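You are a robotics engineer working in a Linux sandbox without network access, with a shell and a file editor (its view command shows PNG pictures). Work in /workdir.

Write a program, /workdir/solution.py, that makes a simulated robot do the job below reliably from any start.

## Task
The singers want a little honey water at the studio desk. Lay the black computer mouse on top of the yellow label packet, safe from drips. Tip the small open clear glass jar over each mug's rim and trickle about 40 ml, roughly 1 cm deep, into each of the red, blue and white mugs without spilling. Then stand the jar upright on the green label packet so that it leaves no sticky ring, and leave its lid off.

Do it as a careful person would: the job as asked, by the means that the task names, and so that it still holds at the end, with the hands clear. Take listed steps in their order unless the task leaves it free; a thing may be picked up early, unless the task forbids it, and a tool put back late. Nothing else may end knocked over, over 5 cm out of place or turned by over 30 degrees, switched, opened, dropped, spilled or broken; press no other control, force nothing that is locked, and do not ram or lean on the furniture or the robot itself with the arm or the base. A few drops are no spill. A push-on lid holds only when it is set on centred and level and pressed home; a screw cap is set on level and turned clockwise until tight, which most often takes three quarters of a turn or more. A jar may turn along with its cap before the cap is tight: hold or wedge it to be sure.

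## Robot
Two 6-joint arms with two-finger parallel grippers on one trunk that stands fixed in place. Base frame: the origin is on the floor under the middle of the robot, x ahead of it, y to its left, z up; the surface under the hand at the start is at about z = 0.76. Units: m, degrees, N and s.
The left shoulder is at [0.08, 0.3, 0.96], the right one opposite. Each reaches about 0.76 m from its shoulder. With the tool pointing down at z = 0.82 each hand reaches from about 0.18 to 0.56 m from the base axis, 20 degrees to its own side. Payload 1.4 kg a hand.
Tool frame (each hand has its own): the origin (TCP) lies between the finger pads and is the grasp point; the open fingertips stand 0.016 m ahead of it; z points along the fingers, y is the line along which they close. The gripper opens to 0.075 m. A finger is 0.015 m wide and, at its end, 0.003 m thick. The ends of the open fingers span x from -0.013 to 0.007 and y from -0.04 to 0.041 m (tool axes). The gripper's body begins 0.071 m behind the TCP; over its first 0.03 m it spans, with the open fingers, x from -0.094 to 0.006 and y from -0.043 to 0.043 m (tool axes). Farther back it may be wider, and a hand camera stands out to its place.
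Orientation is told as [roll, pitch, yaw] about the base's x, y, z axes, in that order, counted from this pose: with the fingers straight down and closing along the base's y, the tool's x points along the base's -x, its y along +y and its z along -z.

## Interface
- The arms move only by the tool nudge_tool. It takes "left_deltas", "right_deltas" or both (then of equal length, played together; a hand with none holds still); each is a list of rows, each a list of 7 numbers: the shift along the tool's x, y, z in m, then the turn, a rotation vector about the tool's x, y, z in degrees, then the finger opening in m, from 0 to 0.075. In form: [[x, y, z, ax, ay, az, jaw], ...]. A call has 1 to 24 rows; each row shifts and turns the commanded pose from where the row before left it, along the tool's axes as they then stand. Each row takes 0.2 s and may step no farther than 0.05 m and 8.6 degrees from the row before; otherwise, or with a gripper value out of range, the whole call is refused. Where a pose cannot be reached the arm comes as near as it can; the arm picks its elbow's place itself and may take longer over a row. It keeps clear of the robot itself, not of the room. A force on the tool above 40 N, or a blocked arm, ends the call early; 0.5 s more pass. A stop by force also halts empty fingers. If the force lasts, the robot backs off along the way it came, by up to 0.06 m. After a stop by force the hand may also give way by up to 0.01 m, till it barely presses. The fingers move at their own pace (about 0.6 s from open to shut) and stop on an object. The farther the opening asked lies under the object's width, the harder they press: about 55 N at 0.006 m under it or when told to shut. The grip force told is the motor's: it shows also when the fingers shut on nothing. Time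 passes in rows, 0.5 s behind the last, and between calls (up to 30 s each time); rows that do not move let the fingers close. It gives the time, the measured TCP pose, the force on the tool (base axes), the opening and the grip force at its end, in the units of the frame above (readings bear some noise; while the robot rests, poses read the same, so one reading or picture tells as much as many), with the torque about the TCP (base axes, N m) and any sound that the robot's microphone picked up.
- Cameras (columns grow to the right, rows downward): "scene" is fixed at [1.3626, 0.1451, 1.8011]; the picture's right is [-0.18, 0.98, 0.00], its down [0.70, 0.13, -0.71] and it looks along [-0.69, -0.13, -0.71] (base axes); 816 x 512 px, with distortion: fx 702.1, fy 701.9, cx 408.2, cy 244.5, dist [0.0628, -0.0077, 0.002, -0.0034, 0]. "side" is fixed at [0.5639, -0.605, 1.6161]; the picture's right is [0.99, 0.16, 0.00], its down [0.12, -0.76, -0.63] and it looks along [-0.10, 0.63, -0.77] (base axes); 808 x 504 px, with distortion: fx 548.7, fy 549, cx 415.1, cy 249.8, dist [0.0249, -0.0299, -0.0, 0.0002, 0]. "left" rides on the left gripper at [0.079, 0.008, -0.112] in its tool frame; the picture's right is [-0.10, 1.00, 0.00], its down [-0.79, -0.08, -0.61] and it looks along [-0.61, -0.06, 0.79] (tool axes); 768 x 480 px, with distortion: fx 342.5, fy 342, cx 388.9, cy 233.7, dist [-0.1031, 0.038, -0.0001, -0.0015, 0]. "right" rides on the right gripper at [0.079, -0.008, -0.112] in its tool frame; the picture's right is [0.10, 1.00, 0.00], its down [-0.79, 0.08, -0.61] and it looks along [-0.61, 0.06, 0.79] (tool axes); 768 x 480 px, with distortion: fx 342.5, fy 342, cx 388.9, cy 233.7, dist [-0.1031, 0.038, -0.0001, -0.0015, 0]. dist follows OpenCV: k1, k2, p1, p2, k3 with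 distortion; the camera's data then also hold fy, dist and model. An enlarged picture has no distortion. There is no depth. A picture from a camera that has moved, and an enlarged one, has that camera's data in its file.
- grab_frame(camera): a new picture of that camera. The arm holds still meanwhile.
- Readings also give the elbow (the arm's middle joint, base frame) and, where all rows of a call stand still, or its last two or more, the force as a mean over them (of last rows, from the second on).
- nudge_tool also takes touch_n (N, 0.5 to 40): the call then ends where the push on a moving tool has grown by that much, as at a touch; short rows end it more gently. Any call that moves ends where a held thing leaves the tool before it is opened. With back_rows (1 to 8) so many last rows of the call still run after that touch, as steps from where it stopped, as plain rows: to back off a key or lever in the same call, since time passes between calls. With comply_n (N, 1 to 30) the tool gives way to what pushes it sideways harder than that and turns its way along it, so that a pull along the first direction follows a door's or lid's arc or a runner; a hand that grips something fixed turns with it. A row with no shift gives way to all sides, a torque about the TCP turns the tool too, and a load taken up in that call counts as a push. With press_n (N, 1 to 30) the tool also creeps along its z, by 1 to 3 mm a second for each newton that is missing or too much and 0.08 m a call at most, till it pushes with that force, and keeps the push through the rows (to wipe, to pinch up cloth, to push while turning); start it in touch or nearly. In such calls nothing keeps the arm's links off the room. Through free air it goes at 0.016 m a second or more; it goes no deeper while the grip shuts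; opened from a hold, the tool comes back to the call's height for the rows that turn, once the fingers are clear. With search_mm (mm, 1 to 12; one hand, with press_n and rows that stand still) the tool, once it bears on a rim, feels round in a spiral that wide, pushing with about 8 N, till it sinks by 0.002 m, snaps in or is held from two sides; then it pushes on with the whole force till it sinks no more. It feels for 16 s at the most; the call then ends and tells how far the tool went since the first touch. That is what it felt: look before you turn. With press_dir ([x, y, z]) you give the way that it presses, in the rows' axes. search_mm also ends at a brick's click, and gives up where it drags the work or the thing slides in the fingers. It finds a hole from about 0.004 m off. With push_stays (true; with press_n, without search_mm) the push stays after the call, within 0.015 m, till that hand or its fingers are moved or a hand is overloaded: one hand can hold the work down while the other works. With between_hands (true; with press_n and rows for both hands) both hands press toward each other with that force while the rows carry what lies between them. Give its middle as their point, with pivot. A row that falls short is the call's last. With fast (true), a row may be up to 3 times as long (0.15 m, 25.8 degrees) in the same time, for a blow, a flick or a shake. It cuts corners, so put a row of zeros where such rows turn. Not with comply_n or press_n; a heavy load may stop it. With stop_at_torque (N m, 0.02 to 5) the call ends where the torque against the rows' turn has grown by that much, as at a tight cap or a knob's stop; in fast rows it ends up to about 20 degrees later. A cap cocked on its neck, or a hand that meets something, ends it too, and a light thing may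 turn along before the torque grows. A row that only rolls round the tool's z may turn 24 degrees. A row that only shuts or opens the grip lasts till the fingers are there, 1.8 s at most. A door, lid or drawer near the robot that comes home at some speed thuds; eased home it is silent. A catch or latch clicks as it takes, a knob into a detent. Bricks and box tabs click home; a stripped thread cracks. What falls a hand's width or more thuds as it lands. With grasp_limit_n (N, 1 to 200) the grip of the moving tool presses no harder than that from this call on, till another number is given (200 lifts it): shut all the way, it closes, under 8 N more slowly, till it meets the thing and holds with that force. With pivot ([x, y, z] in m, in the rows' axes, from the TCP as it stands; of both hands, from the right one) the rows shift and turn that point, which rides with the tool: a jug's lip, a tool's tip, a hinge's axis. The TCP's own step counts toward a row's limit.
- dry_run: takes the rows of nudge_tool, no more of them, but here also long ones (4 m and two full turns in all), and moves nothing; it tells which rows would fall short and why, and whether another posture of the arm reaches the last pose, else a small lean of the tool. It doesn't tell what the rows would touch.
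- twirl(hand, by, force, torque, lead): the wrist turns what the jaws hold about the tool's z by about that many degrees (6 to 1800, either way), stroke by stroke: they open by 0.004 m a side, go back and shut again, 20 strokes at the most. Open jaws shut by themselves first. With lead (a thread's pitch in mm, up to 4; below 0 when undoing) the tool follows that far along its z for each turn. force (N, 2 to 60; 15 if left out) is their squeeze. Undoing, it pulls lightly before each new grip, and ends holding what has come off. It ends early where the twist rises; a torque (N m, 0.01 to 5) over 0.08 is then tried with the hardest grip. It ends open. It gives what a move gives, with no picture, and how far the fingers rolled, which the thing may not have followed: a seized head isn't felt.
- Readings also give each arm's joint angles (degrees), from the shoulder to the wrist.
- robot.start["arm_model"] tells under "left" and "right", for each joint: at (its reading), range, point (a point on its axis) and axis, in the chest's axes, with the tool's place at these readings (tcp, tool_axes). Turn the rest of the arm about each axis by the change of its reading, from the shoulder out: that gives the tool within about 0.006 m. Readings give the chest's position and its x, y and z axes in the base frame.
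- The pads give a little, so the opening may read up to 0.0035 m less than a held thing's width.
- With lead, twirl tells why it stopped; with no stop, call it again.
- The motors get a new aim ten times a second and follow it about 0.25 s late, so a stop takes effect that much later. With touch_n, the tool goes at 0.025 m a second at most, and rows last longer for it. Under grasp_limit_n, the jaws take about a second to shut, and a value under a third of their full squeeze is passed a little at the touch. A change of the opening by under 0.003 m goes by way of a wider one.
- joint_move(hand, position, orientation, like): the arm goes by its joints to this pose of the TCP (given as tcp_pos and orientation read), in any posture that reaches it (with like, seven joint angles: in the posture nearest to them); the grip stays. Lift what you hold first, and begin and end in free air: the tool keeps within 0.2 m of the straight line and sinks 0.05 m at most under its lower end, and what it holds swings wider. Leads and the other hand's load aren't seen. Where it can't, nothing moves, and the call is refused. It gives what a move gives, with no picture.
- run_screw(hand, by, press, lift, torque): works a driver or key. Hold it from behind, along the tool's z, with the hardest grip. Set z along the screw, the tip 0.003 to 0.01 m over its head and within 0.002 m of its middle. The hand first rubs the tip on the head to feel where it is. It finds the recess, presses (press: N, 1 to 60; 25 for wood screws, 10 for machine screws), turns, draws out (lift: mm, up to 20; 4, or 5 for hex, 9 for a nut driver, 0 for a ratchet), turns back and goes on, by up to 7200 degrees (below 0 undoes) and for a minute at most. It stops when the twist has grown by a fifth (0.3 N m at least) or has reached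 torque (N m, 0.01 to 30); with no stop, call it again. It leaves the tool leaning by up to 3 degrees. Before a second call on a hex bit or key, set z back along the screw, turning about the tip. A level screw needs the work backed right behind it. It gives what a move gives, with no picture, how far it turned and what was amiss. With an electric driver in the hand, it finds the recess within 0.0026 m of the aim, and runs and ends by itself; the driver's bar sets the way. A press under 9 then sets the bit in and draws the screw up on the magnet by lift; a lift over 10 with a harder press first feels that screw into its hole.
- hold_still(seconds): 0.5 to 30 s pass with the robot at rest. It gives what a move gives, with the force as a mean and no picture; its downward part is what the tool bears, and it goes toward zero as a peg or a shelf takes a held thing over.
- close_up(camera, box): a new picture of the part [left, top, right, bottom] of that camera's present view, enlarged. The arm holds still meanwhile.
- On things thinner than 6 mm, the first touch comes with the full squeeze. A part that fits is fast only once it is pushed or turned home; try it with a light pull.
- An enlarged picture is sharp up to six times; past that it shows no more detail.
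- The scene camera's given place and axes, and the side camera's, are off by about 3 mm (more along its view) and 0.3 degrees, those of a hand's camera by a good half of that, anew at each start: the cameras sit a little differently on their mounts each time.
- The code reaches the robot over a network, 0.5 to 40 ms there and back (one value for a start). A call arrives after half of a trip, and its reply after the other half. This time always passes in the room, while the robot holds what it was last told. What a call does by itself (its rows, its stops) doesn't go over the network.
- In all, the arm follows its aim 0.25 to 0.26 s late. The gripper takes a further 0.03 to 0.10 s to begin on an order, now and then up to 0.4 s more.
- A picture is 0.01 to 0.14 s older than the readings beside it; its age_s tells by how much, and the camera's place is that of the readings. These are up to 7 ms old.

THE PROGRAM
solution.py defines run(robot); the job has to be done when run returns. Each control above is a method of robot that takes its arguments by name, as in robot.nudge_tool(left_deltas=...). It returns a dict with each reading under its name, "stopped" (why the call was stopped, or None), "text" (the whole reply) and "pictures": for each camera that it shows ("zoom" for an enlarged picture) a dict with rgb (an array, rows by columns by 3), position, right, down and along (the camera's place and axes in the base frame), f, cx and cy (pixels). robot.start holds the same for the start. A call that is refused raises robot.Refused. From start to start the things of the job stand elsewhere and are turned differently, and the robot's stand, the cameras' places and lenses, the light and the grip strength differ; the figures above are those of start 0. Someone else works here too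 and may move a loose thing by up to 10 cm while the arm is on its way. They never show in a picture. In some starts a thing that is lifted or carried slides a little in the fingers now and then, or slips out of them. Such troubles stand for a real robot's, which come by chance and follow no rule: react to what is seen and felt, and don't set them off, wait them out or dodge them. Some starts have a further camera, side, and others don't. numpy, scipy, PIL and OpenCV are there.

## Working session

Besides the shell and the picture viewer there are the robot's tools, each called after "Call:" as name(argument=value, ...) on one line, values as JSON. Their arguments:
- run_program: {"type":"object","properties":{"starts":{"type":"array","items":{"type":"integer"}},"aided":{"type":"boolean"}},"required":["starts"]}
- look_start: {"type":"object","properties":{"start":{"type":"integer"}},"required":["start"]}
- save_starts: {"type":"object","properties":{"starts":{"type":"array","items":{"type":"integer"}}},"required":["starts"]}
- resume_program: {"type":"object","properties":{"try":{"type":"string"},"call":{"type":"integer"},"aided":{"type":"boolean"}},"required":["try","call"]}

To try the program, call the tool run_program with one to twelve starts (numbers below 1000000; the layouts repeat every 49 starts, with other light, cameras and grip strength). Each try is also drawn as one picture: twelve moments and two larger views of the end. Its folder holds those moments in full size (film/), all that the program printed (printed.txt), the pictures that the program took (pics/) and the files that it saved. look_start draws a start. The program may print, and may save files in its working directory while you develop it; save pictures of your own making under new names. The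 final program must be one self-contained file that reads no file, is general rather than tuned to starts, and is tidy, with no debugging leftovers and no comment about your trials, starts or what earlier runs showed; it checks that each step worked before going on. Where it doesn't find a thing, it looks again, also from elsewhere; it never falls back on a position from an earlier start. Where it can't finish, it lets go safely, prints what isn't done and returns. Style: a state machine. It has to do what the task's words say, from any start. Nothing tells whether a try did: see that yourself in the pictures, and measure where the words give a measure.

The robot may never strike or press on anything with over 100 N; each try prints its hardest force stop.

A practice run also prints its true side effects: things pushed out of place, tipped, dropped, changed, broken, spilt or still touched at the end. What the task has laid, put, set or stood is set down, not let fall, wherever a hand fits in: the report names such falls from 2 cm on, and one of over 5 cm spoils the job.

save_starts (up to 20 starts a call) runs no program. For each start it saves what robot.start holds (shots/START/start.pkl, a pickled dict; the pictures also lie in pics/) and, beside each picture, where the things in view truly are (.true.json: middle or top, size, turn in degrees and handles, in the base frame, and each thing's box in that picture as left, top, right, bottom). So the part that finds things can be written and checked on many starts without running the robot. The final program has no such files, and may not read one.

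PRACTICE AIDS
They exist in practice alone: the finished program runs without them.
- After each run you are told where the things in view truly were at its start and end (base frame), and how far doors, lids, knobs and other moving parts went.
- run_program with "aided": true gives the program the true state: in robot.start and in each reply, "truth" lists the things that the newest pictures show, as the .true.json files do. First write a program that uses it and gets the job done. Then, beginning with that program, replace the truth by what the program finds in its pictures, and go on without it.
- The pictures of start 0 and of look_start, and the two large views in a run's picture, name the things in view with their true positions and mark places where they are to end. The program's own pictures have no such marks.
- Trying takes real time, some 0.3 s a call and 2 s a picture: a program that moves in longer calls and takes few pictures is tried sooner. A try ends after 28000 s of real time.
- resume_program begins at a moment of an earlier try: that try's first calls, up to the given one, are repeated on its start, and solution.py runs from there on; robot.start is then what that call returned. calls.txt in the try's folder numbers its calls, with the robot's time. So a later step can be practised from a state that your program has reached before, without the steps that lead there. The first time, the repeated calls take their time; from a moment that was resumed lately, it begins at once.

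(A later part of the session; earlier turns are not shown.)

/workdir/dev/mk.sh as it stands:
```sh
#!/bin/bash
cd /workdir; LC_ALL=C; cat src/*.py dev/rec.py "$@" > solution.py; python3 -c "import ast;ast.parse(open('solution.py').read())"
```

```bash
cd /workdir; cat src/g_job.py
```

```text
# ----------------------------------------------------------------------------------------------
# Looking
# ----------------------------------------------------------------------------------------------

class Eyes:
    """Takes the pictures that keep the estimate up to date."""

    def __init__(self, robot, world):
        self.robot, self.world = robot, world
        self.clutter = None

    def view(self, camera):
        return View(camera, self.robot.grab_frame(camera=camera)["pictures"][camera])

    def zoom(self, camera, name):
        """An enlarged view of a thing, or None where it is hidden from the camera."""
        lens = self.world.lenses[camera]
        for sighting in self.world.sightings(lens, [name]):
            margin = 0.035 * sighting.scale
            corners = np.clip([sighting.pixels.min(0) - margin, sighting.pixels.max(0) + margin], 0, lens.size)
            reply = self.robot.close_up(camera=camera, box=corners.astype(int).ravel().tolist())
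            return View(camera, reply["pictures"]["zoom"])
        return None

    def inspect(self, camera, name):
        """Whether an enlarged view shows a thing where it is believed to be; None if it can't tell."""
        view = self.zoom(camera, name)
        support = view and self.world.observe(view, [name]).get(name)
        return None if support is None else support > SHAPES[name].least_support + 0.06

    def jar_slid(self, hand):
        world = self.world
        afar = next(filter(None, (self.zoom(camera, "jar") for camera in world.fixed)), None)
        slides = [world.follow_slide(view) for view in (afar, self.view(hand)) if view]
        if afar:
            world.observe(afar, ["jar"])
        return any(slides)

    def looks_dry(self, mug):
        """Whether fixed cameras see into a mug, and find no waterline there."""
        world = self.world
        views = [self.zoom(camera, mug) for camera in world.fixed if world.sees_into(camera, mug)]
        views = [view for view in views if view and world.observe(view, [mug]).get(mug, 0) > MUG.least_support]
        return bool(views) and not any(world.shows_waterline(view, mug) for view in views)

    def is_gone(self, name, suspected):
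        """Ask the fixed cameras; where neither can tell, a suspicion stands."""
        for camera in self.world.fixed:
            there = self.inspect(camera, name)
            if there:
                return False
            suspected = suspected or there is not None
        return suspected

    def review(self, hand, targets=()):
        """Look with a hand's camera, making sure of the targets. Forgets and tells what has left its place."""
        world = self.world
        support = world.observe(self.view(hand), world.standing())
        unsure = [name for name in world.standing()
                  if support.get(name, name not in targets) <= SHAPES[name].least_support]
        gone = [name for name in unsure if self.is_gone(name, name in support)]
        for name in gone:
            world.forget(name)
        return gone

    def watch(self, hand, *targets):
        gone = self.review(hand, targets)
        if gone:
            raise Setback("not where it was: " + ", ".join(gone))

    def overview(self):
        """Learn from the fixed cameras how they sit on their mounts, and where the desk is not free."""
        views = [self.view(camera) for camera in self.world.fixed]
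        for view in views:
            self.world.observe(view, self.world.standing())
        self.clutter = self.world.clutter(views)

    def missing(self):
        return [name for name in SHAPES if name not in self.world.anchors]

    def search(self, camera):
        """Look for the missing things, and keep those finds that an enlarged picture bears out."""
        view = self.view(camera)
        for name in self.missing():
            for _, pose in self.world.search(view, name, 3):
                self.world.put(name, pose, 0.015)
                if self.inspect(camera, name):
                    break
                self.world.forget(name)


# ----------------------------------------------------------------------------------------------
# The job
# ----------------------------------------------------------------------------------------------

class State(Enum):
    RISE = auto()
    SURVEY = auto()
    DECIDE = auto()
    TAKE = auto()
    POUR = auto()
    SET_DOWN = auto()
    RECOVER = auto()
    GIVE_UP = auto()
    END = auto()


class Job:
    """Each state's method does its step and names the next state, or raises a Setback."""

    def __init__(self, robot):
        self.robot = robot
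        self.world = World(robot.start)
        self.planner = Planner(self.world)
        self.eyes = Eyes(robot, self.world)
        self.arms = {hand: Arm(robot, self.world, hand) for hand in HANDS}
        self.served = dict.fromkeys(SERVING_ORDER, 0.0)  # ml, by the tilt that the jar has reached
        self.missed = []  # mugs that look dry though the jar has given their portion
        self.name, self.plan = None, Plan(hand=HANDS[0])  # the thing at work, and how it is handled
        self.round = []  # the colours to serve with that grip
        self.origin = None  # where the thing was taken up
        self.way_back = []  # the poses by which the hand came down

    def run(self):
        steps = {State.RISE: self.rise, State.SURVEY: self.survey, State.DECIDE: self.decide,
                 State.TAKE: self.take, State.POUR: self.pour, State.SET_DOWN: self.set_down,
                 State.RECOVER: self.recover, State.GIVE_UP: self.give_up}
        state, setbacks = State.RISE, 0
        while state is not State.END:
            try:
                state = steps[state]()
            except (Setback, self.robot.Refused) as trouble:
                print(f"{state.name}: {trouble}")
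                setbacks += 1
                state = (State.RECOVER if setbacks <= MOST_SETBACKS else
                         State.GIVE_UP if setbacks <= MOST_SETBACKS + 2 else State.END)
        print("Not done: " + "; ".join(self.undone()) if self.undone() else "The job is done.")

    @property
    def hand(self):
        return self.plan.hand

    @property
    def arm(self):
        return self.arms[self.hand]

    @property
    def content(self):
        return JAR.full - sum(self.served.values())

    def unserved(self):
        return [colour for colour in SERVING_ORDER if self.served[colour] < LEAST_PORTION]

    def undone(self):
        return ([f"the {name} is not on the {GOALS[name]}" for name in GOALS if not self.world.at_goal(name)]
                + [f"the {colour} mug lacks its portion" for colour in self.missed + self.unserved()])

    # The states.

    def rise(self):
        for hand, arm in self.arms.items():
            arm.slide(shift(z=0.07) @ self.world.tool(hand))
        return State.SURVEY

    def survey(self):
        """Check the known things and find the others, from as many lookouts as it takes."""
        for outward in LOOKOUTS:
            for hand in sorted(HANDS, key=lambda hand: hand != self.hand):
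                self.arms[hand].travel(self.planner.lookout(hand, outward))
                self.eyes.review(hand, GOALS if hand != self.hand else ())
            for camera in [*self.world.fixed, *HANDS]:
                if self.eyes.missing():
                    self.eyes.search(camera)
            if not self.eyes.missing():
                self.eyes.overview()
                return State.DECIDE
        print("Not found: " + ", ".join(self.eyes.missing()))
        return State.GIVE_UP

    def decide(self):
        world = self.world
        if world.held(self.hand):
            return State.POUR if set(self.round) & set(self.unserved()) else State.SET_DOWN
        if not world.at_goal("mouse"):
            name, plan = "mouse", self.planner.plan_mouse(self.eyes.clutter)
        elif self.unserved() or not world.at_goal("jar"):
            name, plan = "jar", self.planner.plan_jar([world.mug(colour) for colour in self.unserved()], self.content)
        else:
            return State.END
        if not np.isfinite(plan.cost):
            raise Setback(f"no way to handle the {name}")
        self.name, self.plan, self.round = name, plan, self.unserved()[:plan.count]
        return State.TAKE

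    def take(self):
        world, hand, name, arm, shape = self.world, self.hand, self.name, self.arm, SHAPES[self.name]

        def grasp(back=0.0, height=shape.touch):
            return shift(z=height) @ world.pose(name) @ self.plan.grip @ shift(z=-back)

        other = HANDS[hand == "left"]
        self.arms[other].travel(self.planner.lookout(other, PARKED))
        arm.travel(self.planner.lookout_for(hand, name))
        self.eyes.watch(hand, name)
        world.observe_fingers(self.eyes.view(hand))
        arm.travel(self.planner.raised(hand, grasp(BACK)))
        self.eyes.watch(hand, name)
        self.approach(lambda: grasp(BACK), 0.05, name)
        self.approach(grasp, 0.025, name)
        if shape.touch:
            arm.slide(grasp(height=-shape.touch), 0.003)

        self.origin, deviation = world.pose(name), to_step(inverse(world.tool(hand)) @ grasp(height=0))
        world.forget(name)
        arm.jaw = 0.0
        arm.stay()
        if not -0.007 < world.openings[hand] - shape.width < 0.003:
            raise Setback(f"the fingers missed the {name}")
        world.attach(name, hand, from_step(IN_GRIP * deviation) @ inverse(self.plan.grip))
        self.way_back = []
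        arm.stay(shape.weight + (name == "jar") * NEWTON_PER_ML * self.content)
        self.lift()
        self.check_hold()
        return State.DECIDE

    def pour(self):
        world, hand, arm, content = self.world, self.hand, self.arm, self.content
        colour = self.unserved()[0]
        mug = world.mug(colour)
        way = self.planner.pouring(hand, mug, world.grip("jar"), content)[1]

        def poses(tilts):
            return self.planner.pour_poses(hand, mug, world.grip("jar"), way, np.atleast_1d(tilts))[0]

        def grip_serves():
            grip = world.grip("jar")
            return grip[2, 3] < JAR.highest_grip and np.isfinite(self.planner.pour_costs(hand, mug, grip, content, way))

        if not grip_serves():
            self.round, self.plan = [], self.plan._replace(to_packet=False)
            raise Setback("the jar has to be gripped anew")
        arm.travel(poses(0)[0])
        self.eyes.watch(hand, mug)
        if self.check_hold():
            return State.POUR
        poise = JAR.brim_tilt(content) - POISE
        peak = JAR.brim_tilt(content - PORTION + self.served[colour]) + OVERSHOOT
        for tilts in np.split(np.linspace(0, poise, 17)[1:], 2):
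            self.way_back.append(world.tool(hand))
            arm.follow(poses(tilts))
            self.eyes.watch(hand, mug)
        if self.check_hold() and not grip_serves():
            raise Setback("the jar slid in the fingers")
        self.approach(lambda: poses(poise)[0], 0.025, mug, slack=2.5)

        tipping, righting = poses(poise + np.array(TIPPING) * (peak - poise)), poses(peak - RIGHTING)
        self.served[colour] = PORTION
        arm.follow(tipping, JAR.weight + NEWTON_PER_ML * self.content)
        self.served[colour] += self.content - JAR.capacity(lean_of(world.pose("jar")) - OVERSHOOT)
        arm.follow(righting)
        arm.follow(poses(np.linspace(peak - RIGHTING[-1], 0, 10)[1:]))
        self.way_back = []
        self.check_hold()
        if colour not in self.unserved() and self.eyes.looks_dry(mug):
            self.missed.append(colour)
            raise Setback(f"no honey water shows in the {colour} mug")
        return State.DECIDE

    def set_down(self):
        """Put the thing on its packet, or else back where it stood, to be gripped anew."""
        world, name = self.world, self.name
        if self.plan.to_packet:
            if not np.isfinite(self.planner.setting(self.hand, name, world.grip(name))[0]):
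                self.plan = self.plan._replace(to_packet=False)
                raise Setback(f"this grip doesn't bring the {name} to the {GOALS[name]}")
            self.leave(lambda: world.goal(name), GOALS[name])
            if not world.at_goal(name):
                raise Setback(f"the {name} didn't come to rest on the {GOALS[name]}")
        else:
            self.leave(lambda: self.origin)
        return State.SURVEY

    def recover(self):
        self.back_off()
        return State.DECIDE if self.world.held(self.hand) and not self.eyes.missing() else State.SURVEY

    def give_up(self):
        self.back_off()
        if self.world.held(self.hand):
            self.leave(lambda: self.origin)
        return State.END

    # Moves that several states share.

    def approach(self, goal, stride, *targets, slack=1.0):
        """Go to a pose that rests on what is seen, with a look after each stride."""
        world, hand = self.world, self.hand

        def miss():
            return np.max(np.abs(to_step(inverse(world.tool(hand)) @ goal())) / NEAR_ENOUGH)

        strides = int(np.ceil(apart(world.tool(hand), goal(), stride, 30 * DEG)))
        for left in [*range(strides, 0, -1), 1, 1]:
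            if miss() > slack:
                self.way_back.append(world.tool(hand))
                self.arm.slide(between(world.tool(hand), goal(), left)[0])
                self.eyes.watch(hand, *targets)
        if miss() > slack + 2:
            raise Setback("the hand didn't get to its place")

    def lift(self):
        world, name = self.world, self.world.held(self.hand)
        self.arm.slide(self.planner.raised(self.hand, world.tool(self.hand), name, name and world.grip(name)), 0.008)

    def check_hold(self):
        """Make sure that the thing is still in the hand. Tells whether it has slid there."""
        world, hand, grip = self.world, self.hand, self.world.grip(self.name)
        if world.openings[hand] < LEAST_HOLD:
            raise Setback(f"the {self.name} has left the fingers")
        if self.name != "jar":
            return False
        by_neck = world.openings[hand] < JAR.width - 0.01 and grip[2, 3] < JAR.neck - 0.012
        if by_neck:
            world.attach("jar", hand, inverse(shift(z=JAR.neck - grip[2, 3]) @ grip))
        return self.eyes.jar_slid(hand) or by_neck

    def leave(self, place, *targets):
        """Set the held thing down at a place, let go of it and draw the hand away."""
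        world, hand, name, arm = self.world, self.hand, self.name, self.arm
        cost, spot = self.planner.setting(hand, name, world.grip(name), place())
        if not np.isfinite(cost):
            raise Setback(f"no way to set the {name} down")

        def above(height):
            return shift(z=height) @ place() @ spot @ world.grip(name)

        arm.travel(self.planner.raised(hand, above(0), name, world.grip(name)))
        self.eyes.watch(hand, *targets)
        self.check_hold()
        self.approach(lambda: above(0.014), 0.05, *targets)
        self.check_hold()
        arm.slide(above(-0.002), 0.003)
        arm.follow([above(-0.003)] * 3, 0.0)
        pose = world.pose(name)
        pose[2, 3] = place()[2, 3]
        world.put(name, pose, 0.004)
        self.way_back = [world.tool(hand) @ shift(z=-BACK)]
        self.back_off()
        self.eyes.watch(hand, name)

    def back_off(self):
        """Open a hand that holds nothing, go back the way it came, and up to the height of travel."""
        world, hand, arm = self.world, self.hand, self.arm
        if world.held(hand) and world.openings[hand] < LEAST_HOLD:
            world.forget(world.held(hand))
        if not world.held(hand) and arm.jaw < OPEN:
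            arm.jaw = OPEN
            arm.stay(0.0)
        while self.way_back:
            arm.slide(self.way_back.pop(), 0.008)
        self.lift()


def run(robot):
    Job(robot).run()
```

```bash
cd /workdir; dev/mk.sh dev/j1.py; wc -l solution.py; cat dev/p.sh; cat dev/rec.py
```

```text
1703 solution.py
#!/bin/bash
sed "s/'//g;s/array(//g;s/  */ /g;s/\. / /g;s/\[ /[/g;s/: /:/g" /workdir/runs/$1/printed.txt | grep -v '^ *$'
import pickle,time
class Rec:
    def __init__(s,robot):
        s._r=robot; s.start=robot.start; s.Refused=robot.Refused; s.log=[('start',{},s._strip(robot.start))]
    def _strip(s,r):
        r=dict(r)
        r['pictures']={c:{**{k:v for k,v in p.items() if k!='rgb'},'jpg':cv2.imencode('.jpg',p['rgb'][...,::-1],[1,97,cv2.IMWRITE_JPEG_SAMPLING_FACTOR,cv2.IMWRITE_JPEG_SAMPLING_FACTOR_444])[1]} for c,p in (r.get('pictures') or {}).items()}
        return r
    def __getattr__(s,n):
        f=getattr(s._r,n)
        def g(**k):
            t=time.time(); r=f(**k); q=s._strip(r); q['wall']=time.time()-t; s.log.append((n,k,q)); return r
        return g
    def save(s): pickle.dump(s.log,open('log.pkl','wb'))
def run(robot):
    robot=Rec(robot)
    try: main(robot)
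    finally: robot.save(); print(' '*3000)
```

Call:
run_program(starts=[15,8,30,19,12,31,32,33,34], aided=true)

```text
start 15: the program ran to its end; ended at 261 s after 280 calls; force stops 0; side effects: none; picture: runs/018_start15/film.png
truly, at the start (base frame, m): computer mouse middle [0.617, 0.277, 0.777], turned 8.0 degrees; label packet middle [0.433, 0.05, 0.77], turned 99.0 degrees; honey jar middle [0.575, 0.003, 0.808], turned 140.0 degrees; mug middle [0.773, -0.047, 0.807], turned -67.0 degrees; mug middle [0.774, -0.271, 0.807], turned -4.0 degrees; mug middle [0.574, -0.389, 0.807], turned -70.0 degrees; label packet middle [0.597, -0.214, 0.77], turned -78.0 degrees; enter key middle [0.576, 0.394, 0.779], slid to -0.0 (shut 0.0, open 0.002); space key middle [0.543, 0.541, 0.779], slid to -0.0 (shut 0.0, open 0.002); computer keyboard middle [0.585, 0.53, 0.772], turned -90.0 degrees; lid middle [0.7, -0.4, 0.767], turned -90.0 degrees; desk writing board middle [0.658, -0.203, 0.679], slid to 0.0 (shut 0.0, open 0.32); keyboard d five key middle [0.804, 0.287, 0.8], turned to -0.0 degrees (shut 0.0, open 2.0); keyboard a four key middle [0.804, 0.362, 0.8], turned to -0.0 degrees (shut 0.0, open 2.0); keyboard c five key middle [0.813, 0.314, 0.8], turned to -0.0 degrees (shut 0.0, open 2.0); keyboard g five key middle [0.804, 0.212, 0.8], turned to -0.0 degrees (shut 0.0, open 2.0)
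truly, at the end (base frame, m): computer mouse middle [0.432, 0.05, 0.797], turned 0.0 degrees; label packet middle [0.431, 0.049, 0.77], turned 99.0 degrees; honey jar middle [0.575, 0.003, 0.808], turned 140.0 degrees; mug middle [0.773, -0.047, 0.807], turned -67.0 degrees; mug middle [0.774, -0.271, 0.807], turned -4.0 degrees; mug middle [0.574, -0.389, 0.807], turned -70.0 degrees; label packet middle [0.597, -0.214, 0.77], turned -78.0 degrees; space key middle [0.543, 0.541, 0.779], slid to -0.0 (shut 0.0, open 0.002); computer keyboard middle [0.585, 0.53, 0.772], turned -90.0 degrees; enter key middle [0.576, 0.394, 0.779], slid to -0.0 (shut 0.0, open 0.002); lid middle [0.7, -0.4, 0.767], turned -90.0 degrees
truly, parts that move: enter key slides from 0 (shut) to 2 (open) mm: -0 at the start, -0 to -0 on the way, -0 at the end; space key slides from 0 (shut) to 2 (open) mm: -0 at the start, -0 to -0 on the way, -0 at the end; desk writing board slides from 0 (shut) to 320 (open) mm: 0 at the start, 0 to 0 on the way, 0 at the end; keyboard d five key turns from 0 (shut) to 2 (open) degrees: -0 at the start, -0 to -0 on the way, -0 at the end; keyboard a four key turns from 0 (shut) to 2 (open) degrees: -0 at the start, -0 to -0 on the way, -0 at the end; keyboard c five key turns from 0 (shut) to 2 (open) degrees: -0 at the start, -0 to -0 on the way, -0 at the end; keyboard g five key turns from 0 (shut) to 2 (open) degrees: -0 at the start, -0 to -0 on the way, -0 at the end; keyboard b four key turns from 0 (shut) to 2 (open) degrees: -0 at the start, -0 to -0 on the way, -0 at the end

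start 8: the program ran to its end; ended at 226 s after 195 calls; force stops 0; side effects: honey jar tipped; spilled 148 ml or g; honey jar was dropped, not set down; something was spilt; picture: runs/018_start8/film.png
truly, at the start (base frame, m): computer mouse middle [0.587, 0.245, 0.777], turned 4.0 degrees; label packet middle [0.382, 0.079, 0.77], turned -16.0 degrees; honey jar middle [0.361, -0.05, 0.808], turned -33.0 degrees; mug middle [0.634, 0.067, 0.807], turned -170.0 degrees; mug middle [0.62, -0.215, 0.807], turned 154.0 degrees; mug middle [0.442, -0.216, 0.807], turned -145.0 degrees; label packet middle [0.562, -0.06, 0.77], turned 132.0 degrees; enter key middle [0.476, 0.444, 0.779], slid to -0.0 (shut 0.0, open 0.002); lid middle [0.6, -0.35, 0.767], turned -90.0 degrees; space key middle [0.443, 0.591, 0.779], slid to -0.0 (shut 0.0, open 0.002); computer keyboard middle [0.485, 0.58, 0.772], turned -90.0 degrees; keyboard g five key middle [0.704, 0.262, 0.8], turned to -0.0 degrees (shut 0.0, open 2.0); keyboard d five key middle [0.704, 0.337, 0.8], turned to -0.0 degrees (shut 0.0, open 2.0); keyboard a five key middle [0.704, 0.237, 0.8], turned to -0.0 degrees (shut 0.0, open 2.0); keyboard f five key middle [0.713, 0.289, 0.8], turned to -0.0 degrees (shut 0.0, open 2.0); keyboard e five key middle [0.713, 0.31, 0.8], turned to -0.0 degrees (shut 0.0, open 2.0)
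truly, at the end (base frame, m): computer mouse middle [0.402, 0.118, 0.797], turned 49.0 degrees; label packet middle [0.385, 0.091, 0.77], turned -21.0 degrees; honey jar middle [2.281, -0.019, 0.035], turned 58.0 degrees; mug middle [0.634, 0.067, 0.807], turned -170.0 degrees; mug middle [0.62, -0.215, 0.807], turned 154.0 degrees; mug middle [0.442, -0.216, 0.807], turned -145.0 degrees; label packet middle [0.562, -0.06, 0.77], turned 132.0 degrees; lid middle [0.6, -0.35, 0.767], turned -90.0 degrees; enter key middle [0.476, 0.444, 0.779], slid to -0.0 (shut 0.0, open 0.002); keyboard a five key middle [0.704, 0.237, 0.8], turned to -0.0 degrees (shut 0.0, open 2.0); keyboard b five key middle [0.713, 0.21, 0.8], turned to -0.0 degrees (shut 0.0, open 2.0); keyboard c six key middle [0.718, 0.187, 0.8], turned to -0.0 degrees (shut 0.0, open 2.0); keyboard g five key middle [0.704, 0.262, 0.8], turned to -0.0 degrees (shut 0.0, open 2.0); keyboard f five key middle [0.713, 0.289, 0.8], turned to -0.0 degrees (shut 0.0, open 2.0); keyboard e five key middle [0.713, 0.31, 0.8], turned to -0.0 degrees (shut 0.0, open 2.0); keyboard a sharp five key middle [0.744, 0.225, 0.808], turned to -0.0 degrees (shut 0.0, open 2.0)
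truly, parts that move: enter key slides from 0 (shut) to 2 (open) mm: -0 at the start, -0 to -0 on the way, -0 at the end; space key slides from 0 (shut) to 2 (open) mm: -0 at the start, -0 to -0 on the way, -0 at the end; keyboard g five key turns from 0 (shut) to 2 (open) degrees: -0 at the start, -0 to -0 on the way, -0 at the end; keyboard d five key turns from 0 (shut) to 2 (open) degrees: -0 at the start, -0 to -0 on the way, -0 at the end; keyboard a five key turns from 0 (shut) to 2 (open) degrees: -0 at the start, -0 to -0 on the way, -0 at the end; keyboard f five key turns from 0 (shut) to 2 (open) degrees: -0 at the start, -0 to -0 on the way, -0 at the end; keyboard e five key turns from 0 (shut) to 2 (open) degrees: -0 at the start, -0 to -0 on the way, -0 at the end; keyboard b five key turns from 0 (shut) to 2 (open) degrees: -0 at the start, -0 to -0 on the way, -0 at the end

start 30: the program ran to its end; ended at 204 s after 156 calls; force stops 0; side effects: none; picture: runs/018_start30/film.png
truly, at the start (base frame, m): computer mouse middle [0.619, 0.228, 0.777], turned 21.0 degrees; label packet middle [0.453, 0.106, 0.77], turned 152.0 degrees; honey jar middle [0.405, -0.109, 0.808], turned -135.0 degrees; mug middle [0.615, 0.063, 0.807], turned 15.0 degrees; mug middle [0.624, -0.222, 0.807], turned -165.0 degrees; mug middle [0.515, -0.346, 0.807], turned 13.0 degrees; label packet middle [0.613, -0.064, 0.77], turned 22.0 degrees; enter key middle [0.526, 0.444, 0.779], slid to -0.0 (shut 0.0, open 0.002); lid middle [0.65, -0.35, 0.767], turned -90.0 degrees; space key middle [0.493, 0.591, 0.779], slid to -0.0 (shut 0.0, open 0.002); computer keyboard middle [0.535, 0.58, 0.772], turned -90.0 degrees; keyboard d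 five key middle [0.754, 0.337, 0.8], turned to -0.0 degrees (shut 0.0, open 2.0); keyboard g five key middle [0.754, 0.262, 0.8], turned to -0.0 degrees (shut 0.0, open 2.0); keyboard a five key middle [0.754, 0.237, 0.8], turned to -0.0 degrees (shut 0.0, open 2.0); keyboard e five key middle [0.763, 0.31, 0.8], turned to -0.0 degrees (shut 0.0, open 2.0); keyboard f five key middle [0.763, 0.289, 0.8], turned to -0.0 degrees (shut 0.0, open 2.0)
truly, at the end (base frame, m): computer mouse middle [0.452, 0.107, 0.797], turned 57.0 degrees; label packet middle [0.453, 0.106, 0.77], turned 152.0 degrees; honey jar middle [0.612, -0.063, 0.828], turned 179.0 degrees; mug middle [0.615, 0.063, 0.807], turned 15.0 degrees; mug middle [0.624, -0.222, 0.807], turned -165.0 degrees; mug middle [0.515, -0.346, 0.807], turned 13.0 degrees; label packet middle [0.613, -0.064, 0.77], turned 22.0 degrees; space key middle [0.493, 0.591, 0.779], slid to -0.0 (shut 0.0, open 0.002); computer keyboard middle [0.535, 0.58, 0.772], turned -90.0 degrees; enter key middle [0.526, 0.444, 0.779], slid to -0.0 (shut 0.0, open 0.002)
truly, parts that move: enter key slides from 0 (shut) to 2 (open) mm: -0 at the start, -0 to -0 on the way, -0 at the end; space key slides from 0 (shut) to 2 (open) mm: -0 at the start, -0 to -0 on the way, -0 at the end; keyboard d five key turns from 0 (shut) to 2 (open) degrees: -0 at the start, -0 to -0 on the way, -0 at the end; keyboard g five key turns from 0 (shut) to 2 (open) degrees: -0 at the start, -0 to -0 on the way, -0 at the end; keyboard a five key turns from 0 (shut) to 2 (open) degrees: -0 at the start, -0 to -0 on the way, -0 at the end; keyboard e five key turns from 0 (shut) to 2 (open) degrees: -0 at the start, -0 to -0 on the way,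 -0 at the end; keyboard f five key turns from 0 (shut) to 2 (open) degrees: -0 at the start, -0 to -0 on the way, -0 at the end; keyboard b five key turns from 0 (shut) to 2 (open) degrees: -0 at the start, -0 to -0 on the way, -0 at the end

start 19: the program ran to its end; ended at 207 s after 162 calls; force stops 0; side effects: none; picture: runs/018_start19/film.png
truly, at the start (base frame, m): computer mouse middle [0.677, 0.204, 0.777], turned -142.0 degrees; label packet middle [0.434, 0.02, 0.77], turned -88.0 degrees; honey jar middle [0.567, 0.052, 0.808], turned 92.0 degrees; mug middle [0.686, 0.082, 0.807], turned 178.0 degrees; mug middle [0.688, -0.245, 0.807], turned 154.0 degrees; mug middle [0.49, -0.301, 0.807], turned -160.0 degrees; label packet middle [0.64, -0.06, 0.77], turned 0.0 degrees; enter key middle [0.576, 0.444, 0.779], slid to -0.0 (shut 0.0, open 0.002); lid middle [0.7, -0.35, 0.767], turned -90.0 degrees; space key middle [0.543, 0.591, 0.779], slid to -0.0 (shut 0.0, open 0.002); computer keyboard middle [0.585, 0.58, 0.772], turned -90.0 degrees; desk writing board middle [0.658, -0.153, 0.679], slid to 0.0 (shut 0.0, open 0.32); keyboard g five key middle [0.804, 0.262, 0.8], turned to -0.0 degrees (shut 0.0, open 2.0); keyboard d five key middle [0.804, 0.337, 0.8], turned to -0.0 degrees (shut 0.0, open 2.0); keyboard a five key middle [0.804, 0.237, 0.8], turned to -0.0 degrees (shut 0.0, open 2.0); keyboard f five key middle [0.813, 0.289, 0.8], turned to -0.0 degrees (shut 0.0, open 2.0)
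truly, at the end (base frame, m): computer mouse middle [0.434, 0.024, 0.797], turned -177.0 degrees; label packet middle [0.433, 0.021, 0.77], turned -87.0 degrees; honey jar middle [0.64, -0.058, 0.828], turned 91.0 degrees; mug middle [0.686, 0.082, 0.807], turned 178.0 degrees; mug middle [0.688, -0.245, 0.807], turned 154.0 degrees; mug middle [0.49, -0.301, 0.807], turned -160.0 degrees; label packet middle [0.64, -0.06, 0.77], turned 0.0 degrees; space key middle [0.543, 0.591, 0.779], slid to -0.0 (shut 0.0, open 0.002); enter key middle [0.576, 0.444, 0.779], slid to -0.0 (shut 0.0, open 0.002); computer keyboard middle [0.585, 0.58, 0.772], turned -90.0 degrees
truly, parts that move: enter key slides from 0 (shut) to 2 (open) mm: -0 at the start, -0 to -0 on the way, -0 at the end; space key slides from 0 (shut) to 2 (open) mm: -0 at the start, -0 to -0 on the way, -0 at the end; desk writing board slides from 0 (shut) to 320 (open) mm: 0 at the start, 0 to 0 on the way, 0 at the end; keyboard g five key turns from 0 (shut) to 2 (open) degrees: -0 at the start, -0 to -0 on the way, -0 at the end; keyboard d five key turns from 0 (shut) to 2 (open) degrees: -0 at the start, -0 to -0 on the way, -0 at the end; keyboard a five key turns from 0 (shut) to 2 (open) degrees: -0 at the start, -0 to -0 on the way, -0 at the end; keyboard f five key turns from 0 (shut) to 2 (open) degrees: -0 at the start, -0 to -0 on the way, -0 at the end; keyboard b five key turns from 0 (shut) to 2 (open) degrees: -0 at the start, -0 to -0 on the way, -0 at the end

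start 12: the program ran to its end; ended at 212 s after 165 calls; force stops 0; side effects: none; picture: runs/018_start12/film.png
truly, at the start (base frame, m): computer mouse middle [0.337, 0.532, 0.777], turned 19.0 degrees; label packet middle [0.289, 0.276, 0.77], turned 73.0 degrees; honey jar middle [0.396, 0.177, 0.808], turned -95.0 degrees; mug middle [0.489, 0.438, 0.807], turned 117.0 degrees; mug middle [0.612, 0.252, 0.807], turned 97.0 degrees; mug middle [0.533, 0.086, 0.807], turned 87.0 degrees; label packet middle [0.412, 0.346, 0.77], turned 131.0 degrees; enter key middle [0.093, 0.65, 0.779], slid to -0.0 (shut 0.0, open 0.002); keyboard d five key middle [0.33, 0.736, 0.8], turned to -0.0 degrees (shut 0.0, open 2.0); keyboard c five key middle [0.317, 0.761, 0.8], turned to -0.0 degrees (shut 0.0, open 2.0); keyboard a four key middle [0.277, 0.789, 0.8], turned to -0.0 degrees (shut 0.0, open 2.0); keyboard b four key middle [0.302, 0.776, 0.8], turned to -0.0 degrees (shut 0.0, open 2.0); keyboard e five key middle [0.355, 0.723, 0.8], turned to -0.0 degrees (shut 0.0, open 2.0); keyboard f five key middle [0.37, 0.708, 0.8], turned to -0.0 degrees (shut 0.0, open 2.0); keyboard g five key middle [0.383, 0.683, 0.8], turned to -0.0 degrees (shut 0.0, open 2.0); keyboard g four key middle [0.26, 0.807, 0.8], turned to -0.0 degrees (shut 0.0, open 2.0)
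truly, at the end (base frame, m): computer mouse middle [0.29, 0.282, 0.797], turned -17.0 degrees; label packet middle [0.29, 0.277, 0.77], turned 73.0 degrees; honey jar middle [0.414, 0.346, 0.828], turned -157.0 degrees; mug middle [0.489, 0.438, 0.807], turned 117.0 degrees; mug middle [0.612, 0.252, 0.807], turned 97.0 degrees; mug middle [0.533, 0.086, 0.807], turned 87.0 degrees; label packet middle [0.412, 0.346, 0.77], turned 131.0 degrees; keyboard a five key middle [0.401, 0.666, 0.8], turned to -0.0 degrees (shut 0.0, open 2.0); keyboard g five key middle [0.383, 0.683, 0.8], turned to -0.0 degrees (shut 0.0, open 2.0); keyboard b five key middle [0.426, 0.652, 0.8], turned to -0.0 degrees (shut 0.0, open 2.0); keyboard f five key middle [0.37, 0.708, 0.8], turned to -0.0 degrees (shut 0.0, open 2.0); keyboard e five key middle [0.355, 0.723, 0.8], turned to -0.0 degrees (shut 0.0, open 2.0); keyboard d five key middle [0.33, 0.736, 0.8], turned to -0.0 degrees (shut 0.0, open 2.0); keyboard c six key middle [0.446, 0.64, 0.8], turned to -0.0 degrees (shut 0.0, open 2.0); keyboard g sharp five key middle [0.42, 0.703, 0.808], turned to -0.0 degrees (shut 0.0, open 2.0); keyboard a sharp five key middle [0.438, 0.685, 0.808], turned to -0.0 degrees (shut 0.0, open 2.0)
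truly, parts that move: enter key slides from 0 (shut) to 2 (open) mm: -0 at the start, -0 to -0 on the way, -0 at the end; keyboard d five key turns from 0 (shut) to 2 (open) degrees: -0 at the start, -0 to -0 on the way, -0 at the end; keyboard c five key turns from 0 (shut) to 2 (open) degrees: -0 at the start, -0 to -0 on the way, -0 at the end; keyboard a four key turns from 0 (shut) to 2 (open) degrees: -0 at the start, -0 to -0 on the way, -0 at the end; keyboard b four key turns from 0 (shut) to 2 (open) degrees: -0 at the start, -0 to -0 on the way, -0 at the end; keyboard e five key turns from 0 (shut) to 2 (open) degrees: -0 at the start, -0 to -0 on the way, -0 at the end; keyboard f five key turns from 0 (shut) to 2 (open) degrees: -0 at the start, -0 to -0 on the way, -0 at the end; keyboard g five key turns from 0 (shut) to 2 (open) degrees: -0 at the start, -0 to -0 on the way, -0 at the end

start 31: the program ran to its end; ended at 198 s after 159 calls; force stops 0; side effects: none; picture: runs/018_start31/film.png
truly, at the start (base frame, m): computer mouse middle [0.574, 0.247, 0.777], turned 138.0 degrees; label packet middle [0.45, 0.029, 0.77], turned 12.0 degrees; honey jar middle [0.406, -0.16, 0.808], turned 92.0 degrees; mug middle [0.659, -0.011, 0.807], turned 12.0 degrees; mug middle [0.725, -0.157, 0.807], turned -77.0 degrees; mug middle [0.446, -0.368, 0.807], turned 140.0 degrees; label packet middle [0.614, -0.205, 0.77], turned -85.0 degrees; enter key middle [0.526, 0.394, 0.779], slid to -0.0 (shut 0.0, open 0.002); space key middle [0.493, 0.541, 0.779], slid to -0.0 (shut 0.0, open 0.002); computer keyboard middle [0.535, 0.53, 0.772], turned -90.0 degrees; lid middle [0.65, -0.4, 0.767], turned -90.0 degrees;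 keyboard d five key middle [0.754, 0.287, 0.8], turned to -0.0 degrees (shut 0.0, open 2.0); keyboard a four key middle [0.754, 0.362, 0.8], turned to -0.0 degrees (shut 0.0, open 2.0); keyboard c five key middle [0.763, 0.314, 0.8], turned to -0.0 degrees (shut 0.0, open 2.0); keyboard g four key middle [0.754, 0.387, 0.8], turned to -0.0 degrees (shut 0.0, open 2.0); keyboard b four key middle [0.763, 0.335, 0.8], turned to -0.0 degrees (shut 0.0, open 2.0)
truly, at the end (base frame, m): computer mouse middle [0.458, 0.032, 0.797], turned 101.0 degrees; label packet middle [0.45, 0.03, 0.77], turned 11.0 degrees; honey jar middle [0.614, -0.204, 0.828], turned 11.0 degrees; mug middle [0.659, -0.011, 0.807], turned 12.0 degrees; mug middle [0.725, -0.157, 0.807], turned -77.0 degrees; mug middle [0.446, -0.368, 0.807], turned 140.0 degrees; label packet middle [0.614, -0.205, 0.77], turned -85.0 degrees; space key middle [0.493, 0.541, 0.779], slid to -0.0 (shut 0.0, open 0.002); computer keyboard middle [0.535, 0.53, 0.772], turned -90.0 degrees; enter key middle [0.526, 0.394, 0.779], slid to -0.0 (shut 0.0, open 0.002)
truly, parts that move: enter key slides from 0 (shut) to 2 (open) mm: -0 at the start, -0 to -0 on the way, -0 at the end; space key slides from 0 (shut) to 2 (open) mm: -0 at the start, -0 to -0 on the way, -0 at the end; keyboard d five key turns from 0 (shut) to 2 (open) degrees: -0 at the start, -0 to -0 on the way, -0 at the end; keyboard a four key turns from 0 (shut) to 2 (open) degrees: -0 at the start, -0 to -0 on the way, -0 at the end; keyboard c five key turns from 0 (shut) to 2 (open) degrees: -0 at the start, -0 to -0 on the way, -0 at the end; keyboard g four key turns from 0 (shut) to 2 (open) degrees: -0 at the start, -0 to -0 on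 the way, -0 at the end; keyboard b four key turns from 0 (shut) to 2 (open) degrees: -0 at the start, -0 to -0 on the way, -0 at the end; keyboard g five key turns from 0 (shut) to 2 (open) degrees: -0 at the start, -0 to -0 on the way, -0 at the end

start 32: the program ran to its end; ended at 206 s after 155 calls; force stops 0; side effects: none; picture: runs/018_start32/film.png
truly, at the start (base frame, m): computer mouse middle [0.556, 0.248, 0.777], turned -38.0 degrees; label packet middle [0.458, 0.06, 0.77], turned 179.0 degrees; honey jar middle [0.397, -0.104, 0.808], turned -94.0 degrees; mug middle [0.616, 0.061, 0.807], turned 102.0 degrees; mug middle [0.671, -0.292, 0.807], turned 89.0 degrees; mug middle [0.446, -0.242, 0.807], turned 58.0 degrees; label packet middle [0.664, -0.142, 0.77], turned 93.0 degrees; enter key middle [0.526, 0.394, 0.779], slid to -0.0 (shut 0.0, open 0.002); space key middle [0.493, 0.541, 0.779], slid to -0.0 (shut 0.0, open 0.002); computer keyboard middle [0.535, 0.53, 0.772], turned -90.0 degrees; lid middle [0.65, -0.4, 0.767], turned -90.0 degrees; desk writing board middle [0.608, -0.203, 0.679], slid to 0.0 (shut 0.0, open 0.32); keyboard d five key middle [0.754, 0.287, 0.8], turned to -0.0 degrees (shut 0.0, open 2.0); keyboard a four key middle [0.754, 0.362, 0.8], turned to -0.0 degrees (shut 0.0, open 2.0); keyboard c five key middle [0.763, 0.314, 0.8], turned to -0.0 degrees (shut 0.0, open 2.0); keyboard b four key middle [0.763, 0.335, 0.8], turned to -0.0 degrees (shut 0.0, open 2.0)
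truly, at the end (base frame, m): computer mouse middle [0.467, 0.059, 0.797], turned -91.0 degrees; label packet middle [0.457, 0.062, 0.77], turned 180.0 degrees; honey jar middle [0.664, -0.143, 0.828], turned -139.0 degrees; mug middle [0.616, 0.061, 0.807], turned 102.0 degrees; mug middle [0.671, -0.292, 0.807], turned 89.0 degrees; mug middle [0.446, -0.242, 0.807], turned 58.0 degrees; label packet middle [0.664, -0.142, 0.77], turned 93.0 degrees; space key middle [0.493, 0.541, 0.779], slid to -0.0 (shut 0.0, open 0.002); computer keyboard middle [0.535, 0.53, 0.772], turned -90.0 degrees; enter key middle [0.526, 0.394, 0.779], slid to -0.0 (shut 0.0, open 0.002)
truly, parts that move: enter key slides from 0 (shut) to 2 (open) mm: -0 at the start, -0 to -0 on the way, -0 at the end; space key slides from 0 (shut) to 2 (open) mm: -0 at the start, -0 to -0 on the way, -0 at the end; desk writing board slides from 0 (shut) to 320 (open) mm: 0 at the start, 0 to 0 on the way, 0 at the end; keyboard d five key turns from 0 (shut) to 2 (open) degrees: -0 at the start, -0 to -0 on the way, -0 at the end; keyboard a four key turns from 0 (shut) to 2 (open) degrees: -0 at the start, -0 to -0 on the way, -0 at the end; keyboard c five key turns from 0 (shut) to 2 (open) degrees: -0 at the start, -0 to -0 on the way, -0 at the end; keyboard b four key turns from 0 (shut) to 2 (open) degrees: -0 at the start, -0 to -0 on the way, -0 at the end; keyboard g five key turns from 0 (shut) to 2 (open) degrees: -0 at the start, -0 to -0 on the way, -0 at the end

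start 33: the program ran to its end; ended at 208 s after 160 calls; force stops 0; side effects: none; picture: runs/018_start33/film.png
truly, at the start (base frame, m): computer mouse middle [0.537, 0.281, 0.777], turned -152.0 degrees; label packet middle [0.415, 0.098, 0.77], turned 98.0 degrees; honey jar middle [0.516, -0.06, 0.808], turned 15.0 degrees; mug middle [0.532, 0.103, 0.807], turned -81.0 degrees; mug middle [0.726, -0.187, 0.807], turned -96.0 degrees; mug middle [0.471, -0.258, 0.807], turned 20.0 degrees; label packet middle [0.711, -0.012, 0.77], turned 15.0 degrees; enter key middle [0.526, 0.444, 0.779], slid to -0.0 (shut 0.0, open 0.002); lid middle [0.65, -0.35, 0.767], turned -90.0 degrees; space key middle [0.493, 0.591, 0.779], slid to -0.0 (shut 0.0, open 0.002); computer keyboard middle [0.535, 0.58, 0.772], turned -90.0 degrees; keyboard g five key middle [0.754, 0.262, 0.8], turned to -0.0 degrees (shut 0.0, open 2.0); keyboard d five key middle [0.754, 0.337, 0.8], turned to -0.0 degrees (shut 0.0, open 2.0); keyboard a five key middle [0.754, 0.237, 0.8], turned to -0.0 degrees (shut 0.0, open 2.0); keyboard f five key middle [0.763, 0.289, 0.8], turned to -0.0 degrees (shut 0.0, open 2.0); keyboard e five key middle [0.763, 0.31, 0.8], turned to -0.0 degrees (shut 0.0, open 2.0)
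truly, at the end (base frame, m): computer mouse middle [0.418, 0.099, 0.797], turned -171.0 degrees; label packet middle [0.418, 0.099, 0.77], turned 97.0 degrees; honey jar middle [0.7, -0.014, 0.828], turned 10.0 degrees; mug middle [0.532, 0.103, 0.807], turned -81.0 degrees; mug middle [0.726, -0.187, 0.807], turned -96.0 degrees; mug middle [0.471, -0.258, 0.807], turned 20.0 degrees; label packet middle [0.711, -0.012, 0.77], turned 15.0 degrees; space key middle [0.493, 0.591, 0.779], slid to -0.0 (shut 0.0, open 0.002); enter key middle [0.526, 0.444, 0.779], slid to -0.0 (shut 0.0, open 0.002); computer keyboard middle [0.535, 0.58, 0.772], turned -90.0 degrees
truly, parts that move: enter key slides from 0 (shut) to 2 (open) mm: -0 at the start, -0 to -0 on the way, -0 at the end; space key slides from 0 (shut) to 2 (open) mm: -0 at the start, -0 to -0 on the way, -0 at the end; keyboard g five key turns from 0 (shut) to 2 (open) degrees: -0 at the start, -0 to -0 on the way, -0 at the end; keyboard d five key turns from 0 (shut) to 2 (open) degrees: -0 at the start, -0 to -0 on the way, -0 at the end; keyboard a five key turns from 0 (shut) to 2 (open) degrees: -0 at the start, -0 to -0 on the way, -0 at the end; keyboard f five key turns from 0 (shut) to 2 (open) degrees: -0 at the start, -0 to -0 on the way, -0 at the end; keyboard e five key turns from 0 (shut) to 2 (open) degrees: -0 at the start, -0 to -0 on the way, -0 at the end; keyboard c five key turns from 0 (shut) to 2 (open) degrees: -0 at the start, -0 to -0 on the way, -0 at the end

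start 34: the program ran to its end; ended at 210 s after 165 calls; force stops 0; side effects: none; picture: runs/018_start34/film.png
truly, at the start (base frame, m): computer mouse middle [0.6, 0.096, 0.777], turned -80.0 degrees; label packet middle [0.439, -0.008, 0.77], turned 107.0 degrees; honey jar middle [0.564, -0.051, 0.808], turned 173.0 degrees; mug middle [0.718, 0.0, 0.807], turned 0.0 degrees; mug middle [0.726, -0.238, 0.807], turned 107.0 degrees; mug middle [0.543, -0.209, 0.807], turned 11.0 degrees; label packet middle [0.689, -0.108, 0.77], turned -19.0 degrees; enter key middle [0.576, 0.394, 0.779], slid to -0.0 (shut 0.0, open 0.002); space key middle [0.543, 0.541, 0.779], slid to -0.0 (shut 0.0, open 0.002); computer keyboard middle [0.585, 0.53, 0.772], turned -90.0 degrees; lid middle [0.7, -0.4, 0.767], turned -90.0 degrees; desk writing board middle [0.658, -0.203, 0.679], slid to 0.0 (shut 0.0, open 0.32); keyboard d five key middle [0.804, 0.287, 0.8], turned to -0.0 degrees (shut 0.0, open 2.0); keyboard a four key middle [0.804, 0.362, 0.8], turned to -0.0 degrees (shut 0.0, open 2.0); keyboard c five key middle [0.813, 0.314, 0.8], turned to -0.0 degrees (shut 0.0, open 2.0); keyboard g five key middle [0.804, 0.212, 0.8], turned to -0.0 degrees (shut 0.0, open 2.0)
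truly, at the end (base frame, m): computer mouse middle [0.439, -0.012, 0.797], turned -164.0 degrees; label packet middle [0.435, -0.009, 0.77], turned 107.0 degrees; honey jar middle [0.691, -0.111, 0.828], turned 128.0 degrees; mug middle [0.718, 0.0, 0.807], turned 0.0 degrees; mug middle [0.726, -0.238, 0.807], turned 107.0 degrees; mug middle [0.543, -0.209, 0.807], turned 11.0 degrees; label packet middle [0.689, -0.108, 0.77], turned -19.0 degrees; space key middle [0.543, 0.541, 0.779], slid to -0.0 (shut 0.0, open 0.002); computer keyboard middle [0.585, 0.53, 0.772], turned -90.0 degrees; enter key middle [0.576, 0.394, 0.779], slid to -0.0 (shut 0.0, open 0.002)
truly, parts that move: enter key slides from 0 (shut) to 2 (open) mm: -0 at the start, -0 to -0 on the way, -0 at the end; space key slides from 0 (shut) to 2 (open) mm: -0 at the start, -0 to -0 on the way, -0 at the end; desk writing board slides from 0 (shut) to 320 (open) mm: 0 at the start, 0 to 0 on the way, 0 at the end; keyboard d five key turns from 0 (shut) to 2 (open) degrees: -0 at the start, -0 to -0 on the way, -0 at the end; keyboard a four key turns from 0 (shut) to 2 (open) degrees: -0 at the start, -0 to -0 on the way, -0 at the end; keyboard c five key turns from 0 (shut) to 2 (open) degrees: -0 at the start, -0 to -0 on the way, -0 at the end; keyboard g five key turns from 0 (shut) to 2 (open) degrees: -0 at the start, -0 to -0 on the way, -0 at the end; keyboard c six key turns from 0 (shut) to 2 (open) degrees: -0 at the start, -0 to -0 on the way, -0 at the end
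```

```bash
cd /workdir; dev/p.sh 018_start15 | cut -c1-170 | awk 'NR>60' | head -120
```

```text
 51 g le 
52 R 79.2 [272 -552 999] e [0.5 -0.9 -0.5] 0.2 o75.0 F5 
 53 g ri 1:89 
 54 c sc j:92 
 55 c sc m:58 
 56 search scene m [(73, 426, 52, 780), (49, 366, 248, 760), (49, 358, 340, 760)]
 57 c sc m:60 
 58 c sc m:38 
 59 c sc m:44 
 60 search left m [(36, 342, 588, 760), (31, 722, 460, 760), (31, 722, 592, 760)]
 61 c le m:57 
 62 c le m:65 
 63 c le m:62 
 64 search right m [(35, 582, -543, 760), (31, 394, -535, 760), (30, 770, -535, 760)]
 65 c ri m:83 
 66 g sc 1:90 2:98 3:92 g:94 y:55 j:80 m:39 
== decide 66 left mouse []
plan mouse 29.7 right [82.2 -6 11.9]
== take 66 right mouse []
67 L 84.7 [272 552 999] e [0.2 -0.5 0.6] 0.3 o75.0 F2 
68 R 87.0 [359 -439 999] e [0.5 -0.5 -2 ] 0.3 o75.0 F2 
 69 g ri 3:82 g:94 1:85 m:29 2:77 
 70 c sc m:60 
TAKE:not where it was:mouse
== recover 70 right mouse []
71 R 89.0 [342 -438 996] e [0 0.1 0 ] 0.1 o75.0 F1 
== survey 71 right mouse []
72 R 91.3 [272 -552 999] e [0.4 -0.5 1.4] 0.4 o75.0 F4 
 73 g ri 1:86 
74 L 92.8 [272 552 999] e [0.2 1.2 -1.3] 0.5 o75.0 F1 
 75 g le 
 76 c sc j:93 
 77 search scene m [(72, 426, 52, 780), (49, 358, 340, 760), (48, 366, 248, 760)]
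 78 c sc m:57 
 79 c sc m:39 
 80 c sc m:33 
 81 search left m [(33, 322, 572, 760), (23, 822, 420, 760), (17, 674, 520, 760)]
 82 c le m:54 
 83 c le m:43 
 84 c le m:53 
 85 search right m [(37, 566, -543, 760), (32, 378, -527, 760), (31, 762, -543, 760)]
 86 c ri m:81 
 87 g sc 1:90 2:98 3:93 g:94 y:56 j:80 m:34 
== decide 87 right mouse []
plan mouse 16.0 right [79.6 -3 0 ]
== take 87 right mouse []
88 L 98.4 [272 552 999] e [0 0.3 -2.6] 0.2 o75.0 F5 
89 R 101.0 [357 -443 999] e [3.5 -0.3 -2.5] 0.4 o75.0 F2 
 90 g ri 3:82 g:95 1:85 m:46 2:79 
 91 c sc m:64 
TAKE:not where it was:mouse
== recover 91 right mouse []
92 R 103.4 [358 -443 995] e [-0.1 0.1 -0.1] 0.0 o75.0 F4 
== survey 92 right mouse []
93 R 105.7 [272 -552 999] e [0.1 1.4 2.6] 0.7 o75.0 F3 
 94 g ri 1:85 
95 L 107.3 [272 552 999] e [0.6 1.5 2.8] 0.4 o75.0 F5 
 96 g le 
 97 c sc j:92 
 98 search scene m [(72, 426, 52, 780), (49, 358, 340, 760), (48, 366, 248, 760)]
 99 c sc m:67 
 100 c sc m:35 
 101 c sc m:36 
 102 search left m [(33, 314, 596, 760), (28, 682, 636, 760), (23, 674, 588, 760)]
 103 c le m:46 
 104 c le m:40 
 105 c le m:61 
 106 search right m [(39, 570, -543, 760), (33, 374, -527, 760), (32, 478, -527, 760)]
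 107 c ri m:76 
 108 g sc 1:90 2:98 3:92 g:94 y:56 j:80 m:24 
== decide 108 right mouse []
plan mouse 24.6 right [82.2 -6 6 ]
== take 108 right mouse []
109 L 114.4 [272 552 999] e [-0.6 1.5 1.3] 0.3 o75.0 F2 
110 R 116.7 [357 -442 999] e [0.5 -0.4 -1.9] 0.3 o75.0 F2 
 111 g ri 3:82 g:95 1:86 m:40 2:81 
 112 c sc m:70 
114 R 122.9 [550 -534 907] e [2.3 2.1 2.1] 0.7 o75.0 F2 
 115 g ri m:44 1:65 
 116 c sc m:69 
117 R 125.3 [558 -538 864] e [1.2 1.4 6 ] 0.6 o75.0 F2 
 118 g ri m:46 1:68 
 119 c sc m:59 
TAKE:not where it was:mouse
== recover 119 right mouse []
120 R 128.0 [552 -537 899] e [1.2 1.3 2 ] 0.2 o75.0 F5 
121 R 129.3 [545 -533 907] e [1 0.8 -3 ] 0.3 o75.0 F9 
== survey 121 right mouse []
123 R 135.6 [272 -552 999] e [-1.6 3.5 3.1] 0.4 o75.0 F3 
 124 g ri 1:88 
125 L 137.5 [272 552 999] e [2 0 0.6] 0.3 o75.0 F2 
 126 g le 
 127 c sc j:92 
 128 search scene m [(73, 426, 52, 780), (49, 358, 340, 760), (48, 366, 248, 760)]
 129 c sc m:56 
 130 c sc m:42 
 131 c sc m:38 
 132 search left m [(30, 310, 580, 760), (28, 790, 392, 760), (25, 790, 432, 760)]
 133 c le m:67 
 134 c le m:36 
 135 c le m:40 
 136 search right m [(37, 570, -543, 760), (33, 378, -527, 760), (31, 530, -527, 760)]
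 137 c ri m:81 
 138 g sc 1:91 2:98 3:92 g:94 y:55 j:79 m:31 
== decide 138 right mouse []
plan mouse 18.9 right [79.6 -3 0 ]
== take 138 right mouse []
139 L 145.0 [272 552 999] e [-1.5 -0.9 -0.2] 0.1 o75.0 F4 
140 R 147.5 [357 -442 999] e [1.2 -1.3 -3.8] 0.7 o75.0 F1 
 141 g ri 3:85 g:96 1:83 m:44 2:74 
 142 c sc m:62 
TAKE:not where it was:mouse
== recover 142 right mouse []
143 R 150.1 [357 -442 995] e [0 0.1 -0.1] 0.1 o75.0 F1 
== survey 143 right mouse []
144 R 152.7 [272 -552 999] e [0.2 -2.3 3.7] 0.9 o75.0 F3 
 145 g ri 1:88 
146 L 154.4 [272 552 999] e [0.4 -1 -1.1] 0.5 o75.0 F4 
 147 g le 
 148 c sc j:92 
```

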